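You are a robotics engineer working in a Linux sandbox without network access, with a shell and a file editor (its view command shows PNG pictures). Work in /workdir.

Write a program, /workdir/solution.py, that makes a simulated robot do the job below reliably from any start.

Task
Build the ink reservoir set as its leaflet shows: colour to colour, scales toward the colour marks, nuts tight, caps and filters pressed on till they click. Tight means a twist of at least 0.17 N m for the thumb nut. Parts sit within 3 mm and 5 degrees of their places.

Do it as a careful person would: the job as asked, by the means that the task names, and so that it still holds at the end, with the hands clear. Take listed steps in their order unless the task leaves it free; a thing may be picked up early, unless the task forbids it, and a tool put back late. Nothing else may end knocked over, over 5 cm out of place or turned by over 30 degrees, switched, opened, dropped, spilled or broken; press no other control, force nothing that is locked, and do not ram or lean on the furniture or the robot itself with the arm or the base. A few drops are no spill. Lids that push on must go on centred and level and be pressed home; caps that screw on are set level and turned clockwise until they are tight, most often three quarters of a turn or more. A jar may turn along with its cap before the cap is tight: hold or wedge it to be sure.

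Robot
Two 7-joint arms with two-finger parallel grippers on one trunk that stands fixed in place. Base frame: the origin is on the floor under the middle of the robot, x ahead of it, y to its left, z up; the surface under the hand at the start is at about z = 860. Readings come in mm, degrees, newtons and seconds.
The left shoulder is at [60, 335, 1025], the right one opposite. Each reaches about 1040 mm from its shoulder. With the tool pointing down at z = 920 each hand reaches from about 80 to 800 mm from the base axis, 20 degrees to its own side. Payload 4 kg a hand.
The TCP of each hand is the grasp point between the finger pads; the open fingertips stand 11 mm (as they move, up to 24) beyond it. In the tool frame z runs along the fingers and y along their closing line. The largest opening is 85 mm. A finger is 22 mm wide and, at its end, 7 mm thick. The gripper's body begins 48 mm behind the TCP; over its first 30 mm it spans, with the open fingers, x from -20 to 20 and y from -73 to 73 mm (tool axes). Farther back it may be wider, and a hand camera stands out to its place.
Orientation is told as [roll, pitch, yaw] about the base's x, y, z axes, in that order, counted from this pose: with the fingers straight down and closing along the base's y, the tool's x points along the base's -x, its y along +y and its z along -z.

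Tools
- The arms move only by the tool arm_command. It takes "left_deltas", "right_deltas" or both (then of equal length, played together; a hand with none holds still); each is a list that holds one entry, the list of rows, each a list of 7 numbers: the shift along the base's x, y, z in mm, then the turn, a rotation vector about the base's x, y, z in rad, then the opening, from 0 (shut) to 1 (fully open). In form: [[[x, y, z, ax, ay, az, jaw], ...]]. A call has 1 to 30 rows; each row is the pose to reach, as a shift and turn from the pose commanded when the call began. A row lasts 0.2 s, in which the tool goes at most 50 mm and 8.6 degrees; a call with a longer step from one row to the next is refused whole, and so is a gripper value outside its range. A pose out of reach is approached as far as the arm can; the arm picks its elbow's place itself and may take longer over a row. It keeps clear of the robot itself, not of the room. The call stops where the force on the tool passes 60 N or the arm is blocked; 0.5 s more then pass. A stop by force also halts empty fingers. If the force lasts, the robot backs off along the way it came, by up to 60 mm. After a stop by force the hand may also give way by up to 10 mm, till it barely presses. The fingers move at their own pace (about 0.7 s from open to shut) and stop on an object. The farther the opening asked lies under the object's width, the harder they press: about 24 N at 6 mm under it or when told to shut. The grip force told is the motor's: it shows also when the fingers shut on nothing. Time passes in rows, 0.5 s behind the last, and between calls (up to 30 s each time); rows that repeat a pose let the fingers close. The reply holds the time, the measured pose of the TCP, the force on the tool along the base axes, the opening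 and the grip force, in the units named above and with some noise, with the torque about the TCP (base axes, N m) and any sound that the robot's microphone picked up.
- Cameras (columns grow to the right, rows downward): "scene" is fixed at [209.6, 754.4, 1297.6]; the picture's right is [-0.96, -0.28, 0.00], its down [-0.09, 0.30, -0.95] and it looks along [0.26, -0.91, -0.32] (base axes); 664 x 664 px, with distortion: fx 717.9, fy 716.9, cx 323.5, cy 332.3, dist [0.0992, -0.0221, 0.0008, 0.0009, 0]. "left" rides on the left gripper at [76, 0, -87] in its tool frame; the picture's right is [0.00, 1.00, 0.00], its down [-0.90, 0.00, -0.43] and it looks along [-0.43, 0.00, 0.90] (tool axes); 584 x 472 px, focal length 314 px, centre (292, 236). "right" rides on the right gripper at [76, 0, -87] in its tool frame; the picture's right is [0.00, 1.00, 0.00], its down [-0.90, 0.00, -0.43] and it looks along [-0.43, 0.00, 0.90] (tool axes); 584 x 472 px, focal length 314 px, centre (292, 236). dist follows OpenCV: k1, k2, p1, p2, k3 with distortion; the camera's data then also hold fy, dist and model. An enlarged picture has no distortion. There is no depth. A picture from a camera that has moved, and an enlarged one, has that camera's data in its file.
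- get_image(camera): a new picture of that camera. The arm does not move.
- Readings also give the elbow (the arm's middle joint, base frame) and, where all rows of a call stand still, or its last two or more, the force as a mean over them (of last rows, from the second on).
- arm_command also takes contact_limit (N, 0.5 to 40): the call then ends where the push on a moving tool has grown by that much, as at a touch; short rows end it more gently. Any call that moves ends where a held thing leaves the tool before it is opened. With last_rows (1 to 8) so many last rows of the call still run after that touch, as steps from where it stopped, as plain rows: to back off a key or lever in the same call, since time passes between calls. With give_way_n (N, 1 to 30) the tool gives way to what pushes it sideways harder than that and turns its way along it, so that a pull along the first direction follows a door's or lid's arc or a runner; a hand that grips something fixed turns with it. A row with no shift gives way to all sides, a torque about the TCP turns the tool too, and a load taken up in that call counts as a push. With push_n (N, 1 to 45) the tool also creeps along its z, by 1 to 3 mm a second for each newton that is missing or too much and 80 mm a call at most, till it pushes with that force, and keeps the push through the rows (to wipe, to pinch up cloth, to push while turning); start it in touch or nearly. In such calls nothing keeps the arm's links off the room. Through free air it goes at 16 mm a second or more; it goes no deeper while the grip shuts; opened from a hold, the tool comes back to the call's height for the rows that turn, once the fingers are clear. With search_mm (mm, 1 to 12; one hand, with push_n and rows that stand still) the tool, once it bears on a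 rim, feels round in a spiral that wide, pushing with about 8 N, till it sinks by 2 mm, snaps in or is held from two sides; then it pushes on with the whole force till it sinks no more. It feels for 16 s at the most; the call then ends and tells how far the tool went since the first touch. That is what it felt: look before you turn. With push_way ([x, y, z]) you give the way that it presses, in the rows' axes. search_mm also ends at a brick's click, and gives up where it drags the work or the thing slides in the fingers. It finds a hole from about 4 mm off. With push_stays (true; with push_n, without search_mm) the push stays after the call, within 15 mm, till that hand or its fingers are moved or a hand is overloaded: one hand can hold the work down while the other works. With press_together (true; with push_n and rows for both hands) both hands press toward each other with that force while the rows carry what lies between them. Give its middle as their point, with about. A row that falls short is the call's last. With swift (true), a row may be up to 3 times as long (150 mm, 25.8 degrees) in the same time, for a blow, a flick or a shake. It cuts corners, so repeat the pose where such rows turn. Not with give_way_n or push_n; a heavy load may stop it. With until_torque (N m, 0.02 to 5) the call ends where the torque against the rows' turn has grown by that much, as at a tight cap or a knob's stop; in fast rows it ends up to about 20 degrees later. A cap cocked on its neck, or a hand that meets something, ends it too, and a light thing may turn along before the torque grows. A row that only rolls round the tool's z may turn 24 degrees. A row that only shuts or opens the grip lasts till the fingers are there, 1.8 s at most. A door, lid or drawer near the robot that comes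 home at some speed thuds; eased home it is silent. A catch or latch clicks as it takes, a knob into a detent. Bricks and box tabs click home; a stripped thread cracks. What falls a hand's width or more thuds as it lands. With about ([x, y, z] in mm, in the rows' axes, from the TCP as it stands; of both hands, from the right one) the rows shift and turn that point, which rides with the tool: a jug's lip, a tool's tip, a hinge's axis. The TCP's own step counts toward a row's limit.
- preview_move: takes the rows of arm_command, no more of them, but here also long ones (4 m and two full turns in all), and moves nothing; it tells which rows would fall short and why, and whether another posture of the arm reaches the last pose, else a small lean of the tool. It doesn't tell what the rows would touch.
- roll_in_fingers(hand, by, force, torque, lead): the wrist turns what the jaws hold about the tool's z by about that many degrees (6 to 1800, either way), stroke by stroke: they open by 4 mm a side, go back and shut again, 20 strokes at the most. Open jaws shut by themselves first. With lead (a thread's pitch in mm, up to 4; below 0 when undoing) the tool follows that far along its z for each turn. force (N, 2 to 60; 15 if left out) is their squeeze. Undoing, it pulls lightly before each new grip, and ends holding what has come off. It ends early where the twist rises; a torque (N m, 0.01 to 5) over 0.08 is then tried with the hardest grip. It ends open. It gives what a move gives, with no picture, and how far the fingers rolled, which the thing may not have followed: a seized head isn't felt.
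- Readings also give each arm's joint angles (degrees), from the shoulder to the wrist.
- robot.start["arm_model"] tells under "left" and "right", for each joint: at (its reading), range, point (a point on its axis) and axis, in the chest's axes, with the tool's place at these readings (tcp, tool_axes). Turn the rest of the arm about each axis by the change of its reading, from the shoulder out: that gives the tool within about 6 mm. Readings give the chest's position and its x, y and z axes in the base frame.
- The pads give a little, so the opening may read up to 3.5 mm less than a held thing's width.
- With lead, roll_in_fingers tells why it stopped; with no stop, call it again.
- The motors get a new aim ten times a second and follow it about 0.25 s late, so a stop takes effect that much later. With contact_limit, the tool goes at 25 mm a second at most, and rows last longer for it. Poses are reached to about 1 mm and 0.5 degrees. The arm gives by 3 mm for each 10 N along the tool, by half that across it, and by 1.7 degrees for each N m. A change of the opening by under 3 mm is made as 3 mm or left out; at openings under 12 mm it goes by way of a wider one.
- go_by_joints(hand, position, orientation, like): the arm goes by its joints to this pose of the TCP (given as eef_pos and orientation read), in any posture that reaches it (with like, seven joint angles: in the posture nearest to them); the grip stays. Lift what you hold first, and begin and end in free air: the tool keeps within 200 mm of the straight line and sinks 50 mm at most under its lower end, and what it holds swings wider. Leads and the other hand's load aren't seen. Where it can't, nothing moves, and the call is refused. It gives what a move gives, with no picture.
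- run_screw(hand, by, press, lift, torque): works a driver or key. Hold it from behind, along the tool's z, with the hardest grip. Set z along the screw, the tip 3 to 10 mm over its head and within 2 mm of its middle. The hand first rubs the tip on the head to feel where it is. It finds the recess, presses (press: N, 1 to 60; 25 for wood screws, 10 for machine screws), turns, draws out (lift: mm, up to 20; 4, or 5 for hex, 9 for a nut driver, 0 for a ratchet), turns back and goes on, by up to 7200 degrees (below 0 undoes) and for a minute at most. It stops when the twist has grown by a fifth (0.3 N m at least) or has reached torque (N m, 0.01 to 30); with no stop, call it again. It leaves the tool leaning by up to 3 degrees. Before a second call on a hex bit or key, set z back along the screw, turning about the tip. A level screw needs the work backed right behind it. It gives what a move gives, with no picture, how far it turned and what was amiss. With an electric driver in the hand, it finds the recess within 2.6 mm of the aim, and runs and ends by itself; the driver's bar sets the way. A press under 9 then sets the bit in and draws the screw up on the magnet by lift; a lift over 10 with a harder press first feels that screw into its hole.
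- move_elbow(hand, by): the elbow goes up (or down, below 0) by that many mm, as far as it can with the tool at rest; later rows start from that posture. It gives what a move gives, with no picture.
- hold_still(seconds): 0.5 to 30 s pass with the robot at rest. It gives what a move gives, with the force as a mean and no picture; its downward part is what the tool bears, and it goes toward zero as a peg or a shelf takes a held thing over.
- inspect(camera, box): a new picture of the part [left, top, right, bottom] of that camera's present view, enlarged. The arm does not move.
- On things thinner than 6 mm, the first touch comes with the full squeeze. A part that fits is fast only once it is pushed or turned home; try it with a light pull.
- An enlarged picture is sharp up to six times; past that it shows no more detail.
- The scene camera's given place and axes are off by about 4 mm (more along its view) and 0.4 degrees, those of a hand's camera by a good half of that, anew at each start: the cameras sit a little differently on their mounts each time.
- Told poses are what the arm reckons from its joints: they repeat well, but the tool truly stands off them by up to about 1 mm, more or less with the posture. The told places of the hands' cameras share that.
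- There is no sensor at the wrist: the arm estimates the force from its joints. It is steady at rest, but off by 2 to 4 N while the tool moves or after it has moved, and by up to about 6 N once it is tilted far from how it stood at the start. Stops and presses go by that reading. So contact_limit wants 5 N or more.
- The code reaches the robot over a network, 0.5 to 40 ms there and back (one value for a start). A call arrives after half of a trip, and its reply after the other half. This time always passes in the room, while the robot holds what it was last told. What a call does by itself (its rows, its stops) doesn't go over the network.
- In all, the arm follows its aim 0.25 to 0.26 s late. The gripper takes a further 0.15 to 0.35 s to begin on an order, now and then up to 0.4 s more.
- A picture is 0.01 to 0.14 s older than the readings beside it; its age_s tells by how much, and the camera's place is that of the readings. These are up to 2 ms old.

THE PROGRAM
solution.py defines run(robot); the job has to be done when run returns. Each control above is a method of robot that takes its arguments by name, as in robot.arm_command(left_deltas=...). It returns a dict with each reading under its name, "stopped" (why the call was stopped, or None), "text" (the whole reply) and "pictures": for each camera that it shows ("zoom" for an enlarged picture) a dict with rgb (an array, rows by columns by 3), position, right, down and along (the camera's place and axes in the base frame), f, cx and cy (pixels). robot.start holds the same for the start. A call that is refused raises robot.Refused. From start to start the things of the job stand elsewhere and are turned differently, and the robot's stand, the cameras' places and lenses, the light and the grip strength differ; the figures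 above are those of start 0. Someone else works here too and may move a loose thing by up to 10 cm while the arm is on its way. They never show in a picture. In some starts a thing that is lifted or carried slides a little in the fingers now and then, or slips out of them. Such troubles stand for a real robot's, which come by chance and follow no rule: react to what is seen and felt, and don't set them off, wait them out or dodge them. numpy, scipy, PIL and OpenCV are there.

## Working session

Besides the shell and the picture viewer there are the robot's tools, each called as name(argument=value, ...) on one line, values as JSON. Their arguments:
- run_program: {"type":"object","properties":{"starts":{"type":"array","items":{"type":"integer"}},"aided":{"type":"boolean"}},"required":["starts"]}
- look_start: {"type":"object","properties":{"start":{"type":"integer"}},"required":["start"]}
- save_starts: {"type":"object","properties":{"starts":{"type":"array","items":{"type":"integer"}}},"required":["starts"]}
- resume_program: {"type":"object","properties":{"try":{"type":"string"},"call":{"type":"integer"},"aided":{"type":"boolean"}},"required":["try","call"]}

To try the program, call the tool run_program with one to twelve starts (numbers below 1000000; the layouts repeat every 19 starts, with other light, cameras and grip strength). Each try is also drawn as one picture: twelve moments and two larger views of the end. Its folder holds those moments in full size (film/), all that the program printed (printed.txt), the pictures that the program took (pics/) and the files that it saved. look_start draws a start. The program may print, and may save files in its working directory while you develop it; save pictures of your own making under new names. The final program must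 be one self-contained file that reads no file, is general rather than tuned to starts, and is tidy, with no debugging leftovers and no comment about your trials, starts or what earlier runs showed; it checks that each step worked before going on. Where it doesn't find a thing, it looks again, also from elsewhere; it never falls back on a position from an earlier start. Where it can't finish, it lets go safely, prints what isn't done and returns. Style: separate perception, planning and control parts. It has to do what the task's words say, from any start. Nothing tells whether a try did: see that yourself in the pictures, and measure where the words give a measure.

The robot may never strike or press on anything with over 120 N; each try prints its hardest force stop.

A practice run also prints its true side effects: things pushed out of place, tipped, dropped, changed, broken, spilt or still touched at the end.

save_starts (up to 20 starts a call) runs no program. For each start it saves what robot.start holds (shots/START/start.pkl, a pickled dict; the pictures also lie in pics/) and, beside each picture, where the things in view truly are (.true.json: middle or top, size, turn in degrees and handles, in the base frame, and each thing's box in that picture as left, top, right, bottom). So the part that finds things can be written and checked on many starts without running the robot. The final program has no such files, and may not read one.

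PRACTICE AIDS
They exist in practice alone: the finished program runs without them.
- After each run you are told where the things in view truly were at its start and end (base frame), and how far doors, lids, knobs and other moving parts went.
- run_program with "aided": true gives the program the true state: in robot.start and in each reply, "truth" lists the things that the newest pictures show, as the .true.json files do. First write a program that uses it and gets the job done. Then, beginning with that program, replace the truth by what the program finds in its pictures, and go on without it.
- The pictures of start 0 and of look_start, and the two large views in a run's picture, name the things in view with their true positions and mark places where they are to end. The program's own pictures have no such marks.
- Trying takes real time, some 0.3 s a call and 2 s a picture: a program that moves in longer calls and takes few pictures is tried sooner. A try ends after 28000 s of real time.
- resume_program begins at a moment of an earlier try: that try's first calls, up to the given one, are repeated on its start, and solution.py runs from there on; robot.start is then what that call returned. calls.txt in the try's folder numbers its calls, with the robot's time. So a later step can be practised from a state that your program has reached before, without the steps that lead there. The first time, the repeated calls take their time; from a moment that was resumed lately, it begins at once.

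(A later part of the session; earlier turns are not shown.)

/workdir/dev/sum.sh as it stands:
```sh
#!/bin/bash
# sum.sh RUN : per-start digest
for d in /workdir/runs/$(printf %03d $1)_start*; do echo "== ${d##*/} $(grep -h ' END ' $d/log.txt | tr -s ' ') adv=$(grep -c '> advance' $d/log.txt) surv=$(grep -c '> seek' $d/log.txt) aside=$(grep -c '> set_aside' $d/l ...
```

run_program(starts=[19,21,22,23,26,27,28,29,33], aided=true)

```text
start 19: the program ran to its end; ended at 1417 s after 955 calls; force stops 0; side effects: none; picture: runs/033_start19/film.png
truly, at the start (base frame, mm): port seal middle [402.0, 18.0, 865.0], turned -92.0 degrees; black reservoir middle [633.0, 133.0, 910.0], turned 165.0 degrees; port seal middle [411.0, -75.0, 868.0], turned -106.0 degrees; blue reservoir middle [459.0, 139.0, 910.0], turned 26.0 degrees; port seal middle [532.0, -47.0, 871.0], turned -104.0 degrees; pink reservoir middle [616.0, 215.0, 910.0], turned -88.0 degrees; port seal middle [505.0, -266.0, 871.0], turned -104.0 degrees; yellow reservoir middle [536.0, 199.0, 910.0], turned 31.0 degrees; strap bar middle [461.0, -50.0, 878.0], turned -90.0 degrees; thumb nut middle [690.0, -313.0, 867.0], turned -104.0 degrees; thumb nut middle [688.0, -263.0, 867.0], turned -62.0 degrees; black filler cap middle [637.0, -291.0, 873.0], turned 162.0 degrees; blue filler cap middle [508.0, -181.0, 873.0], turned -35.0 degrees; pink filler cap middle [572.0, -299.0, 873.0], turned 170.0 degrees; yellow filler cap middle [442.0, -320.0, 873.0], turned -103.0 degrees; black vent filter middle [411.0, -182.0, 870.0], turned -23.0 degrees
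truly, at the end (base frame, mm): port seal middle [605.0, 25.0, 876.0], turned -8.0 degrees; black reservoir middle [605.0, 24.0, 915.0], turned -90.0 degrees; blue reservoir middle [604.0, -25.0, 915.0], turned -89.0 degrees; pink reservoir middle [604.0, -76.0, 915.0], turned -90.0 degrees; yellow reservoir middle [605.0, -124.0, 915.0], turned -90.0 degrees; strap bar middle [608.0, -49.0, 947.0], turned 90.0 degrees; thumb nut middle [609.0, -166.0, 958.0], turned 99.0 degrees; thumb nut middle [608.0, 66.0, 958.0], turned -91.0 degrees; black filler cap middle [589.0, 24.0, 950.0], turned 161.0 degrees; blue filler cap middle [588.0, -25.0, 950.0], turned -34.0 degrees; pink filler cap middle [588.0, -76.0, 950.0], turned -159.0 degrees; yellow filler cap middle [588.0, -124.0, 950.0], turned 79.0 degrees; black vent filter middle [625.0, 24.0, 962.0], turned -38.0 degrees; blue vent filter middle [624.0, -24.0, 962.0], turned 147.0 degrees; pink vent filter middle [624.0, -76.0, 962.0], turned -50.0 degrees; yellow vent filter middle [625.0, -124.0, 962.0], turned -76.0 degrees

start 21: the program ran to its end; ended at 23 s after 20 calls; force stops 0; side effects: none; picture: runs/033_start21/film.png
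truly, at the start (base frame, mm): port seal middle [572.0, -237.0, 871.0], turned 176.0 degrees; black reservoir middle [666.0, 85.0, 910.0], turned -96.0 degrees; port seal middle [586.0, -141.0, 871.0], turned 21.0 degrees; blue reservoir middle [556.0, 85.0, 910.0], turned -92.0 degrees; port seal middle [457.0, 38.0, 865.0], turned 70.0 degrees; pink reservoir middle [638.0, 170.0, 910.0], turned 151.0 degrees; port seal middle [562.0, 19.0, 871.0], turned -19.0 degrees; yellow reservoir middle [529.0, 154.0, 910.0], turned -129.0 degrees; strap bar middle [511.0, -100.0, 878.0], turned -90.0 degrees; thumb nut middle [627.0, -347.0, 873.0], turned -90.0 degrees; thumb nut middle [577.0, -386.0, 873.0], turned -90.0 degrees; black filler cap middle [521.0, -382.0, 873.0], turned 92.0 degrees; blue filler cap middle [699.0, -344.0, 873.0], turned 39.0 degrees; pink filler cap middle [590.0, -295.0, 873.0], turned -151.0 degrees; yellow filler cap middle [446.0, -364.0, 867.0], turned 36.0 degrees; black vent filter middle [459.0, -63.0, 870.0], turned -122.0 degrees
truly, at the end (base frame, mm): port seal middle [572.0, -237.0, 871.0], turned 176.0 degrees; black reservoir middle [666.0, 85.0, 910.0], turned -96.0 degrees; port seal middle [586.0, -141.0, 871.0], turned 21.0 degrees; blue reservoir middle [556.0, 85.0, 910.0], turned -92.0 degrees; port seal middle [457.0, 38.0, 865.0], turned 70.0 degrees; pink reservoir middle [638.0, 170.0, 910.0], turned 151.0 degrees; port seal middle [562.0, 19.0, 871.0], turned -19.0 degrees; yellow reservoir middle [529.0, 154.0, 910.0], turned -129.0 degrees; strap bar middle [511.0, -100.0, 878.0], turned -90.0 degrees; thumb nut middle [627.0, -347.0, 873.0], turned -90.0 degrees; thumb nut middle [577.0, -386.0,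 873.0], turned -90.0 degrees; black filler cap middle [521.0, -382.0, 873.0], turned 92.0 degrees; blue filler cap middle [699.0, -344.0, 873.0], turned 39.0 degrees; pink filler cap middle [590.0, -295.0, 873.0], turned -151.0 degrees; yellow filler cap middle [446.0, -364.0, 867.0], turned 36.0 degrees; black vent filter middle [459.0, -63.0, 870.0], turned -122.0 degrees
Looking from elsewhere: the right arm does not reach its place.
Looking from elsewhere: the right arm does not reach its place.
Looking from elsewhere: the right arm does not reach its place.
Looking from elsewhere: the right arm does not reach its place.
Looking from elsewhere: the right arm does not reach its place.
Looking from elsewhere: the right arm does not reach its place.
Looking from elsewhere: the right arm does not reach its place.
Looking from elsewhere: the right arm does not reach its place.
Looking from elsewhere: the right arm does not reach its place.
Looking from elsewhere: the right arm does not reach its place.
Looking from elsewhere: the right arm does not reach its place.
Looking from elsewhere: the right arm does not reach its place.
Looking from elsewhere: the right arm does not reach its place.
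Looking from elsewhere: the right arm does not reach its place.
Looking from elsewhere: the right arm does not reach its place.
Looking from elsewhere: the right arm does not reach its place.
Giving up: the left camera does not see the carrier well.
Could not withdraw: the right arm does not reach its place.
Not done: 4 x port seal.
Not done: 4 x reservoir.
Not done: 1 x strap bar.
Not done: 2 x thumb nut.
Not done: 4 x filler cap.
Not done: 4 x vent filter.

start 22: the program ran to its end; ended at 1644 s after 914 calls; force stops 0; side effects: none; picture: runs/033_start22/film.png
truly, at the start (base frame, mm): black reservoir middle [626.0, 131.0, 910.0], turned -75.0 degrees; port seal middle [506.0, 146.0, 871.0], turned -29.0 degrees; blue reservoir middle [516.0, 90.0, 910.0], turned 99.0 degrees; port seal middle [439.0, 202.0, 871.0], turned 7.0 degrees; pink reservoir middle [616.0, 215.0, 910.0], turned -88.0 degrees; yellow reservoir middle [506.0, 215.0, 910.0], turned -84.0 degrees; strap bar middle [461.0, -50.0, 878.0], turned -90.0 degrees; thumb nut middle [533.0, -172.0, 873.0], turned -76.0 degrees; thumb nut middle [401.0, -238.0, 867.0], turned -109.0 degrees; black filler cap middle [703.0, -22.0, 867.0], turned 94.0 degrees; blue filler cap middle [654.0, -218.0, 873.0], turned -62.0 degrees; pink filler cap middle [450.0, -215.0, 873.0], turned 87.0 degrees; yellow filler cap middle [600.0, -290.0, 873.0], turned 57.0 degrees; black vent filter middle [495.0, -11.0, 876.0], turned 27.0 degrees; blue vent filter middle [646.0, -332.0, 876.0], turned -108.0 degrees; pink vent filter middle [445.0, -295.0, 876.0], turned 109.0 degrees
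truly, at the end (base frame, mm): black reservoir middle [604.0, 24.0, 915.0], turned -90.0 degrees; blue reservoir middle [604.0, -25.0, 915.0], turned -90.0 degrees; pink reservoir middle [603.0, -75.0, 915.0], turned -90.0 degrees; yellow reservoir middle [603.0, -125.0, 915.0], turned -90.0 degrees; strap bar middle [609.0, -50.0, 947.0], turned -90.0 degrees; thumb nut middle [607.0, -166.0, 958.0], turned 127.0 degrees; thumb nut middle [608.0, 66.0, 958.0], turned -131.0 degrees; black filler cap middle [613.0, 20.0, 962.0], turned 9.0 degrees; blue filler cap middle [654.0, -218.0, 873.0], turned -62.0 degrees; pink filler cap middle [587.0, -75.0, 950.0], turned 103.0 degrees; yellow filler cap middle [531.0, -288.0, 873.0], turned 60.0 degrees; black vent filter middle [495.0, -11.0, 876.0], turned 27.0 degrees; blue vent filter middle [646.0, -332.0, 876.0], turned -108.0 degrees; pink vent filter middle [445.0, -295.0, 876.0], turned 109.0 degrees; yellow vent filter middle [480.0, -295.0, 876.0], turned 164.0 degrees; reservoir holder middle [604.0, -50.0, 915.0], turned -90.0 degrees
Still holding the black filler cap: the right arm does not reach its place.
Still holding the black filler cap: the right arm does not reach its place.
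Giving up: a filler cap will not go to its place.
Could not withdraw: the right arm does not reach its place.
Not done: 3 x filler cap.
Not done: 4 x vent filter.

start 23: the program ran to its end; ended at 1407 s after 961 calls; force stops 1, the hardest at 60 N; side effects: none; picture: runs/033_start23/film.png
truly, at the start (base frame, mm): port seal middle [688.0, 230.0, 865.0], turned 102.0 degrees; black reservoir middle [591.0, 140.0, 910.0], turned 18.0 degrees; port seal middle [441.0, -320.0, 871.0], turned 11.0 degrees; blue reservoir middle [466.0, 138.0, 910.0], turned -144.0 degrees; port seal middle [689.0, -136.0, 865.0], turned -17.0 degrees; pink reservoir middle [616.0, 215.0, 910.0], turned -88.0 degrees; port seal middle [402.0, -95.0, 865.0], turned -129.0 degrees; yellow reservoir middle [506.0, 215.0, 910.0], turned -84.0 degrees; strap bar middle [461.0, -50.0, 878.0], turned -90.0 degrees; thumb nut middle [528.0, -71.0, 873.0], turned 49.0 degrees; thumb nut middle [606.0, -347.0, 873.0], turned -111.0 degrees; black filler cap middle [548.0, -273.0, 873.0], turned 76.0 degrees; blue filler cap middle [639.0, -207.0, 873.0], turned 47.0 degrees; pink filler cap middle [699.0, -177.0, 867.0], turned -112.0 degrees; yellow filler cap middle [527.0, -187.0, 873.0], turned 83.0 degrees; black vent filter middle [497.0, -264.0, 876.0], turned 77.0 degrees
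truly, at the end (base frame, mm): black reservoir middle [605.0, 24.0, 915.0], turned -90.0 degrees; blue reservoir middle [604.0, -26.0, 915.0], turned -90.0 degrees; pink reservoir middle [605.0, -76.0, 915.0], turned -90.0 degrees; port seal middle [604.0, 25.0, 876.0], turned 141.0 degrees; yellow reservoir middle [605.0, -126.0, 915.0], turned -90.0 degrees; strap bar middle [609.0, -51.0, 947.0], turned 90.0 degrees; thumb nut middle [608.0, -166.0, 958.0], turned -109.0 degrees; thumb nut middle [608.0, 66.0, 958.0], turned -60.0 degrees; black filler cap middle [588.0, 24.0, 950.0], turned 106.0 degrees; blue filler cap middle [588.0, -26.0, 950.0], turned -42.0 degrees; pink filler cap middle [588.0, -76.0, 950.0], turned -82.0 degrees; yellow filler cap middle [588.0, -126.0, 950.0], turned 98.0 degrees; black vent filter middle [625.0, 24.0, 962.0], turned 77.0 degrees; blue vent filter middle [624.0, -26.0, 962.0], turned 87.0 degrees; pink vent filter middle [625.0, -76.0, 962.0], turned -139.0 degrees; yellow vent filter middle [625.0, -126.0, 962.0], turned -23.0 degrees

start 26: the program ran to its end; ended at 1281 s after 917 calls; force stops 0; side effects: none; picture: runs/033_start26/film.png
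truly, at the start (base frame, mm): port seal middle [532.0, -78.0, 871.0], turned 131.0 degrees; black reservoir middle [616.0, 135.0, 910.0], turned -96.0 degrees; port seal middle [507.0, -221.0, 871.0], turned -153.0 degrees; blue reservoir middle [525.0, 93.0, 910.0], turned 169.0 degrees; port seal middle [531.0, -173.0, 871.0], turned 72.0 degrees; pink reservoir middle [605.0, 205.0, 910.0], turned -124.0 degrees; port seal middle [567.0, -332.0, 871.0], turned -21.0 degrees; yellow reservoir middle [458.0, 196.0, 910.0], turned -21.0 degrees; strap bar middle [461.0, -50.0, 878.0], turned -90.0 degrees; thumb nut middle [402.0, -244.0, 867.0], turned 89.0 degrees; thumb nut middle [495.0, -331.0, 873.0], turned -90.0 degrees; black filler cap middle [525.0, -28.0, 873.0], turned 82.0 degrees; blue filler cap middle [401.0, -72.0, 867.0], turned -25.0 degrees; pink filler cap middle [691.0, -340.0, 867.0], turned -120.0 degrees; yellow filler cap middle [611.0, -288.0, 873.0], turned 93.0 degrees; black vent filter middle [411.0, 29.0, 870.0], turned 103.0 degrees
truly, at the end (base frame, mm): black reservoir middle [604.0, 26.0, 915.0], turned -90.0 degrees; blue reservoir middle [604.0, -24.0, 915.0], turned -90.0 degrees; pink reservoir middle [604.0, -74.0, 915.0], turned -90.0 degrees; yellow reservoir middle [604.0, -124.0, 915.0], turned -90.0 degrees; strap bar middle [607.0, -49.0, 947.0], turned 90.0 degrees; thumb nut middle [608.0, 66.0, 958.0], turned 55.0 degrees; thumb nut middle [607.0, -166.0, 958.0], turned -154.0 degrees; black filler cap middle [588.0, 26.0, 950.0], turned 82.0 degrees; blue filler cap middle [588.0, -24.0, 950.0], turned -26.0 degrees; pink filler cap middle [587.0, -74.0, 950.0], turned -119.0 degrees; yellow filler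 cap middle [588.0, -124.0, 950.0], turned 94.0 degrees; black vent filter middle [624.0, 25.0, 962.0], turned 87.0 degrees; blue vent filter middle [624.0, -24.0, 962.0], turned -142.0 degrees; pink vent filter middle [624.0, -74.0, 962.0], turned -159.0 degrees; yellow vent filter middle [624.0, -124.0, 962.0], turned -178.0 degrees; teal t-shirt middle [558.0, 380.0, 882.0], its own corners (two of the hem, then the upper outer ends) [[507.0, 357.0, 863.0], [562.0, 386.0, 862.0], [590.0, 318.0, 861.0], [514.0, 495.0, 861.0]], the middle of its top edge [603.0, 415.0, 862.0], 22% lying open

start 27: the program ran to its end; ended at 22 s after 20 calls; force stops 0; side effects: none; picture: runs/033_start27/film.png
truly, at the start (base frame, mm): port seal middle [402.0, -160.0, 865.0], turned 127.0 degrees; black reservoir middle [616.0, 135.0, 910.0], turned -96.0 degrees; port seal middle [604.0, -291.0, 871.0], turned -4.0 degrees; blue reservoir middle [506.0, 135.0, 910.0], turned -92.0 degrees; port seal middle [528.0, -328.0, 871.0], turned -7.0 degrees; pink reservoir middle [616.0, 215.0, 910.0], turned -88.0 degrees; port seal middle [583.0, -208.0, 871.0], turned -132.0 degrees; yellow reservoir middle [506.0, 215.0, 910.0], turned -84.0 degrees; strap bar middle [461.0, -50.0, 878.0], turned -90.0 degrees; thumb nut middle [684.0, -323.0, 867.0], turned -103.0 degrees; thumb nut middle [695.0, -83.0, 867.0], turned 103.0 degrees; black filler cap middle [541.0, -280.0, 873.0], turned 140.0 degrees; blue filler cap middle [624.0, -332.0, 873.0], turned 136.0 degrees; pink filler cap middle [407.0, -45.0, 867.0], turned -104.0 degrees; yellow filler cap middle [636.0, -285.0, 873.0], turned -90.0 degrees; black vent filter middle [433.0, -263.0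, 876.0], turned 49.0 degrees
truly, at the end (base frame, mm): port seal middle [402.0, -160.0, 865.0], turned 127.0 degrees; black reservoir middle [616.0, 135.0, 910.0], turned -96.0 degrees; port seal middle [604.0, -291.0, 871.0], turned -4.0 degrees; blue reservoir middle [506.0, 135.0, 910.0], turned -92.0 degrees; port seal middle [528.0, -328.0, 871.0], turned -7.0 degrees; pink reservoir middle [616.0, 215.0, 910.0], turned -88.0 degrees; port seal middle [583.0, -208.0, 871.0], turned -132.0 degrees; yellow reservoir middle [506.0, 215.0, 910.0], turned -84.0 degrees; strap bar middle [461.0, -50.0, 878.0], turned -90.0 degrees; thumb nut middle [684.0, -323.0, 867.0], turned -103.0 degrees; thumb nut middle [695.0, -83.0, 867.0], turned 103.0 degrees; black filler cap middle [541.0, -280.0, 873.0], turned 140.0 degrees; blue filler cap middle [624.0, -332.0, 873.0], turned 136.0 degrees; pink filler cap middle [407.0, -45.0, 867.0], turned -104.0 degrees; yellow filler cap middle [636.0, -285.0, 873.0], turned -90.0 degrees; black vent filter middle [433.0, -263.0, 876.0], turned 49.0 degrees
Looking from elsewhere: the right arm does not reach its place.
Looking from elsewhere: the right arm does not reach its place.
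Looking from elsewhere: the right arm does not reach its place.
Looking from elsewhere: the right arm does not reach its place.
Looking from elsewhere: the right arm does not reach its place.
Looking from elsewhere: the right arm does not reach its place.
Looking from elsewhere: the right arm does not reach its place.
Looking from elsewhere: the right arm does not reach its place.
Looking from elsewhere: the right arm does not reach its place.
Looking from elsewhere: the right arm does not reach its place.
Looking from elsewhere: the right arm does not reach its place.
Looking from elsewhere: the right arm does not reach its place.
Looking from elsewhere: the right arm does not reach its place.
Looking from elsewhere: the right arm does not reach its place.
Looking from elsewhere: the right arm does not reach its place.
Looking from elsewhere: the right arm does not reach its place.
Giving up: the left camera does not see the carrier well.
Could not withdraw: the right arm does not reach its place.
Not done: 4 x port seal.
Not done: 4 x reservoir.
Not done: 1 x strap bar.
Not done: 2 x thumb nut.
Not done: 4 x filler cap.
Not done: 4 x vent filter.

start 28: the program ran to its end; ended at 1709 s after 1110 calls; force stops 0; side effects: none; picture: runs/033_start28/film.png
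truly, at the start (base frame, mm): port seal middle [555.0, -297.0, 871.0], turned 7.0 degrees; black reservoir middle [616.0, 135.0, 910.0], turned -96.0 degrees; port seal middle [689.0, 113.0, 865.0], turned -105.0 degrees; blue reservoir middle [499.0, 117.0, 910.0], turned 92.0 degrees; port seal middle [682.0, 228.0, 865.0], turned 16.0 degrees; pink reservoir middle [588.0, 218.0, 910.0], turned 125.0 degrees; port seal middle [408.0, -153.0, 865.0], turned -73.0 degrees; yellow reservoir middle [506.0, 215.0, 910.0], turned -84.0 degrees; strap bar middle [461.0, -50.0, 878.0], turned -90.0 degrees; thumb nut middle [685.0, -182.0, 867.0], turned 102.0 degrees; thumb nut middle [466.0, -342.0, 873.0], turned 154.0 degrees; black filler cap middle [454.0, -241.0, 873.0], turned 8.0 degrees; blue filler cap middle [402.0, -335.0, 867.0], turned 138.0 degrees; pink filler cap middle [689.0, 2.0, 867.0], turned 27.0 degrees; yellow filler cap middle [690.0, -285.0, 867.0], turned 33.0 degrees; black vent filter middle [498.0, -92.0, 876.0], turned 91.0 degrees
truly, at the end (base frame, mm): black reservoir middle [605.0, 25.0, 915.0], turned -90.0 degrees; blue reservoir middle [605.0, -25.0, 915.0], turned -90.0 degrees; pink reservoir middle [605.0, -76.0, 915.0], turned -90.0 degrees; yellow reservoir middle [604.0, -125.0, 915.0], turned -90.0 degrees; strap bar middle [609.0, -50.0, 947.0], turned -90.0 degrees; thumb nut middle [608.0, -166.0, 958.0], turned 32.0 degrees; thumb nut middle [608.0, 66.0, 958.0], turned -157.0 degrees; black filler cap middle [588.0, 25.0, 950.0], turned 8.0 degrees; blue filler cap middle [588.0, -25.0, 950.0], turned 139.0 degrees; pink filler cap middle [588.0, -76.0, 950.0], turned -152.0 degrees; yellow filler cap middle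 [588.0, -125.0, 950.0], turned 32.0 degrees; black vent filter middle [625.0, 25.0, 962.0], turned 120.0 degrees; blue vent filter middle [625.0, -25.0, 962.0], turned -107.0 degrees; pink vent filter middle [625.0, -76.0, 962.0], turned 12.0 degrees; yellow vent filter middle [624.0, -125.0, 962.0], turned -26.0 degrees; teal t-shirt middle [558.0, 380.0, 882.0], its own corners (two of the hem, then the upper outer ends) [[507.0, 357.0, 863.0], [562.0, 386.0, 862.0], [590.0, 318.0, 861.0], [514.0, 495.0, 861.0]], the middle of its top edge [603.0, 415.0, 862.0], 22% lying open
Still holding the black reservoir: there is no way to carry the black reservoir.
Still holding the black reservoir: there is no way to carry the black reservoir.

start 29: the program ran to its end; ended at 2142 s after 1110 calls; force stops 6, the hardest at 60 N; side effects: none; picture: runs/033_start29/film.png
truly, at the start (base frame, mm): port seal middle [401.0, -145.0, 865.0], turned -81.0 degrees; black reservoir middle [612.0, 148.0, 910.0], turned 0.0 degrees; port seal middle [657.0, 117.0, 871.0], turned -35.0 degrees; blue reservoir middle [490.0, 142.0, 910.0], turned 113.0 degrees; port seal middle [402.0, 74.0, 865.0], turned -2.0 degrees; pink reservoir middle [616.0, 215.0, 910.0], turned -88.0 degrees; port seal middle [688.0, -132.0, 865.0], turned -61.0 degrees; yellow reservoir middle [506.0, 215.0, 910.0], turned -84.0 degrees; strap bar middle [461.0, -50.0, 878.0], turned -90.0 degrees; thumb nut middle [587.0, -209.0, 873.0], turned 114.0 degrees; thumb nut middle [523.0, -87.0, 873.0], turned 138.0 degrees; black filler cap middle [464.0, -234.0, 873.0], turned -100.0 degrees; blue filler cap middle [647.0, -314.0, 873.0], turned -134.0 degrees; pink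 filler cap middle [533.0, -197.0, 873.0], turned 145.0 degrees; yellow filler cap middle [477.0, -329.0, 873.0], turned 116.0 degrees; black vent filter middle [403.0, -371.0, 870.0], turned 120.0 degrees
truly, at the end (base frame, mm): black reservoir middle [604.0, 25.0, 915.0], turned -90.0 degrees; blue reservoir middle [604.0, -25.0, 915.0], turned -90.0 degrees; port seal middle [604.0, 26.0, 876.0], turned -90.0 degrees; pink reservoir middle [604.0, -74.0, 915.0], turned -90.0 degrees; yellow reservoir middle [604.0, -126.0, 915.0], turned -90.0 degrees; strap bar middle [608.0, -51.0, 947.0], turned 90.0 degrees; thumb nut middle [607.0, 66.0, 958.0], turned -1.0 degrees; thumb nut middle [608.0, -166.0, 958.0], turned -10.0 degrees; black filler cap middle [588.0, 25.0, 950.0], turned -99.0 degrees; blue filler cap middle [588.0, -25.0, 950.0], turned -134.0 degrees; pink filler cap middle [588.0, -74.0, 950.0], turned 146.0 degrees; yellow filler cap middle [588.0, -126.0, 950.0], turned 176.0 degrees; black vent filter middle [624.0, 25.0, 962.0], turned -149.0 degrees; blue vent filter middle [624.0, -25.0, 962.0], turned 79.0 degrees; pink vent filter middle [767.0, -3.0, 870.0], turned 21.0 degrees; teal t-shirt middle [558.0, 380.0, 882.0], its own corners (two of the hem, then the upper outer ends) [[507.0, 357.0, 863.0], [562.0, 386.0, 862.0], [590.0, 318.0, 861.0], [514.0, 495.0, 861.0]], the middle of its top edge [603.0, 415.0, 862.0], 22% lying open
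Giving up: a vent filter will not go to its place.
Not done: 1 x vent filter.

start 33: the program ran to its end; ended at 22 s after 20 calls; force stops 0; side effects: none; picture: runs/033_start33/film.png
truly, at the start (base frame, mm): port seal middle [411.0, 78.0, 865.0], turned -6.0 degrees; black reservoir middle [616.0, 135.0, 910.0], turned -96.0 degrees; port seal middle [402.0, -147.0, 865.0], turned 134.0 degrees; blue reservoir middle [545.0, 131.0, 910.0], turned 21.0 degrees; port seal middle [541.0, -261.0, 871.0], turned 37.0 degrees; pink reservoir middle [643.0, 214.0, 910.0], turned -177.0 degrees; port seal middle [592.0, -291.0, 871.0], turned 35.0 degrees; yellow reservoir middle [480.0, 218.0, 910.0], turned -56.0 degrees; strap bar middle [461.0, -50.0, 878.0], turned -90.0 degrees; thumb nut middle [653.0, -221.0, 873.0], turned 67.0 degrees; thumb nut middle [402.0, -31.0, 867.0], turned -11.0 degrees; black filler cap middle [440.0, -241.0, 873.0], turned 168.0 degrees; blue filler cap middle [497.0, -174.0, 873.0], turned -28.0 degrees; pink filler cap middle [480.0, -215.0, 873.0], turned -107.0 degrees; yellow filler cap middle [689.0, -156.0, 867.0], turned 42.0 degrees; black vent filter middle [660.0, -284.0, 876.0], turned -81.0 degrees
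truly, at the end (base frame, mm): port seal middle [411.0, 78.0, 865.0], turned -6.0 degrees; black reservoir middle [616.0, 135.0, 910.0], turned -96.0 degrees; port seal middle [402.0, -147.0, 865.0], turned 134.0 degrees; blue reservoir middle [545.0, 131.0, 910.0], turned 21.0 degrees; port seal middle [541.0, -261.0, 871.0], turned 37.0 degrees; pink reservoir middle [643.0, 214.0, 910.0], turned -177.0 degrees; port seal middle [592.0, -291.0, 871.0], turned 35.0 degrees; yellow reservoir middle [480.0, 218.0, 910.0], turned -56.0 degrees; strap bar middle [461.0, -50.0, 878.0], turned -90.0 degrees; thumb nut middle [653.0, -221.0, 873.0], turned 67.0 degrees; thumb nut middle [402.0, -31.0, 867.0], turned -11.0 degrees; black filler cap middle [440.0, -241.0, 873.0], turned 168.0 degrees; blue filler cap middle [497.0, -174.0, 873.0], turned -28.0 degrees; pink filler cap middle [480.0, -215.0, 873.0], turned -107.0 degrees; yellow filler cap middle [689.0, -156.0, 867.0], turned 42.0 degrees; black vent filter middle [660.0, -284.0, 876.0], turned -81.0 degrees
Looking from elsewhere: the right arm does not reach its place.
Looking from elsewhere: the right arm does not reach its place.
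Looking from elsewhere: the right arm does not reach its place.
Looking from elsewhere: the right arm does not reach its place.
Looking from elsewhere: the right arm does not reach its place.
Looking from elsewhere: the right arm does not reach its place.
Looking from elsewhere: the right arm does not reach its place.
Looking from elsewhere: the right arm does not reach its place.
Looking from elsewhere: the right arm does not reach its place.
Looking from elsewhere: the right arm does not reach its place.
Looking from elsewhere: the right arm does not reach its place.
Looking from elsewhere: the right arm does not reach its place.
Looking from elsewhere: the right arm does not reach its place.
Looking from elsewhere: the right arm does not reach its place.
Looking from elsewhere: the right arm does not reach its place.
Looking from elsewhere: the right arm does not reach its place.
Giving up: the left camera does not see the carrier well.
Could not withdraw: the right arm does not reach its place.
Not done: 4 x port seal.
Not done: 4 x reservoir.
Not done: 1 x strap bar.
Not done: 2 x thumb nut.
Not done: 4 x filler cap.
Not done: 4 x vent filter.
```

```bash
cd /workdir; dev/sum.sh 33 7 | grep -v "it sank"
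```

```text
== 033_start19  955 1417 END real 1390 s adv=21 surv=0 aside=0 press=2
      1 PRINT Trying again: the fingers did not get the port seal right.
== 033_start21  20 23 END real 31 s adv=0 surv=0 aside=0 press=0
     16 TXT right hand out of reach, approached as far as the arm can: row 1 (row 1: joint 6, 7 at its end (1 is at th
     16 PRINT Looking from elsewhere: the right arm does not reach its place.
      1 TXT right hand out of reach, approached as far as the arm can: row 7 (row 7: joint 6, 7 at its end (1 is at th
      1 PRINT Not done: 4 x vent filter.
      1 PRINT Not done: 4 x reservoir.
      1 PRINT Not done: 4 x port seal.
      1 PRINT Not done: 4 x filler cap.
== 033_start22  914 1644 END real 1720 s adv=41 surv=0 aside=1 press=0
    125 TXT right hand out of reach, approached as far as the arm can: row 1 (row 1: joint 4, 6 at its end (1 is at th
     28 PRINT Trying again: the right arm does not reach its place.
      2 PRINT Still holding the black filler cap: the right arm does not reach its place.
      1 TXT right hand out of reach, approached as far as the arm can: row 3 (row 3: joint 6 at its end (1 is at the s
      1 TXT right hand out of reach, approached as far as the arm can: row 2 (row 2: joint 4, 6 at its end (1 is at th
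      1 PRINT Trying again: the fingers did not get the yellow filler cap right.
== 033_start23  961 1408 END real 1386 s adv=20 surv=0 aside=0 press=1
      1 STOP stopped in row 5 (left hand): the force on the tool passed its limit at 60 N (the readings are from after
      1 PRINT Trying again: the port seal is not on its seat.
== 033_start26  917 1281 END real 1250 s adv=19 surv=0 aside=0 press=0
== 033_start27  20 22 END real 23 s adv=0 surv=0 aside=0 press=0
     16 TXT right hand out of reach, approached as far as the arm can: row 1 (row 1: joint 6, 7 at its end (1 is at th
     16 PRINT Looking from elsewhere: the right arm does not reach its place.
      1 TXT right hand out of reach, approached as far as the arm can: row 8 (row 8: joint 6, 7 at its end (1 is at th
      1 PRINT Not done: 4 x vent filter.
      1 PRINT Not done: 4 x reservoir.
      1 PRINT Not done: 4 x port seal.
      1 PRINT Not done: 4 x filler cap.
== 033_start28 1110 1709 END real 1577 s adv=20 surv=2 aside=2 press=0
      2 PRINT Still holding the black reservoir: there is no way to carry the black reservoir.
      1 PRINT Trying again: the black reservoir cannot be set down as it is held.
== 033_start29 1110 2142 END real 2046 s adv=45 surv=0 aside=7 press=0
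     14 STOP stopped in row 3 (right hand): the arm was blocked (hand on something outside)
     14 PRINT Trying again: the right arm was stopped in row 3 (right hand): the arm was blocked (hand on something ou
     12 STOP stopped in row 3 (left hand): the arm was blocked (hand on something outside)
     12 PRINT Trying again: the left arm was stopped in row 3 (left hand): the arm was blocked (hand on something outs
      4 STOP stopped in row 3 (left hand): the force on the tool passed its limit at 60 N (the readings are from after
      4 PRINT Trying again: the left arm was stopped in row 3 (left hand): the force on the tool passed its limit at 6
== 033_start33  20 22 END real 22 s adv=0 surv=0 aside=0 press=0
     16 TXT right hand out of reach, approached as far as the arm can: row 1 (row 1: joint 6, 7 at its end (1 is at th
     16 PRINT Looking from elsewhere: the right arm does not reach its place.
      1 TXT right hand out of reach, approached as far as the arm can: row 7 (row 7: joint 6, 7 at its end (1 is at th
      1 PRINT Not done: 4 x vent filter.
      1 PRINT Not done: 4 x reservoir.
      1 PRINT Not done: 4 x port seal.
      1 PRINT Not done: 4 x filler cap.
```

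```bash
cd /workdir; ls; ls dev; wc -l src/*.py; cat dev/sum.sh dev/lg.sh
```

```text
dev
pics
runs
shots
solution.py
src
start0
ba.py
base.py
colstat.py
dims.py
e1.py
e10.py
e2.py
e3.py
e4.py
e5.py
e6.py
e7.py
e8.py
e9.py
ed.py
exp_seal.py
hook.py
hook_seal.py
hook_survey.py
layouts.pkl
layouts.py
lg.sh
lib.py
logsheet.py
m1.py
m2.py
m3.py
m4.py
mk.sh
ortho.py
sheet.py
show.py
sum.sh
t_carrier.py
t_check.py
t_dim.py
t_held.py
t_hollow.py
t_loc.py
t_moves.py
t_new.py
t_nut.py
t_shelf.py
t_sim.py
t_slip.py
t_why.py
v.py
vv.py
    15 src/00_head.py
   220 src/10_geometry.py
   184 src/20_kit.py
   107 src/25_world.py
   163 src/30_vision.py
   371 src/35_finding.py
   400 src/40_planning.py
   161 src/50_control.py
   251 src/60_bench.py
   424 src/70_job.py
  2296 total
#!/bin/bash
# sum.sh RUN : per-start digest
for d in /workdir/runs/$(printf %03d $1)_start*; do echo "== ${d##*/} $(grep -h ' END ' $d/log.txt | tr -s ' ') adv=$(grep -c '> advance' $d/log.txt) surv=$(grep -c '> seek' $d/log.txt) aside=$(grep -c '> set_aside' $d/log.txt) press=$(grep -c '> press' $d/log.txt)"; grep -h -E "PRINT|STOP|TXT" $d/log.txt | grep -v "heard: snap$" | grep -v "twist\|torque" | sed -E 's/^ *[0-9]+ +[0-9]+ +//' | cut -c1-110 | sort | uniq -c | sort -rn | head -${2:-6}; done
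#!/bin/bash
# lg.sh run [from [to]] : condensed log
f=/workdir/runs/$(printf %03d ${1%.*})_start${1#*.}/log.txt
awk -v a=${2:-0} -v b=${3:-99999} '($1>=a && $1<=b) || $1 !~ /^[0-9]+$/' $f | grep -Ev "(identify|check|fit_held|see_seated) .*->" --color=never > /tmp/_a; 
awk -v a=${2:-0} -v b=${3:-99999} '($1>=a && $1<=b) || $1 !~ /^[0-9]+$/' $f | awk '!/(identify|check|fit_held|see_seated|align|calibrate) / || /BAD|S0\.[0-4]|False None/' | sed -E 's/^ *([0-9]+) +[0-9]+ +/\1 /; s/held\[[^]]*\]\^//; s/\.0([],^ ])/\1/g; s/, /,/g' | cut -c1-170
```

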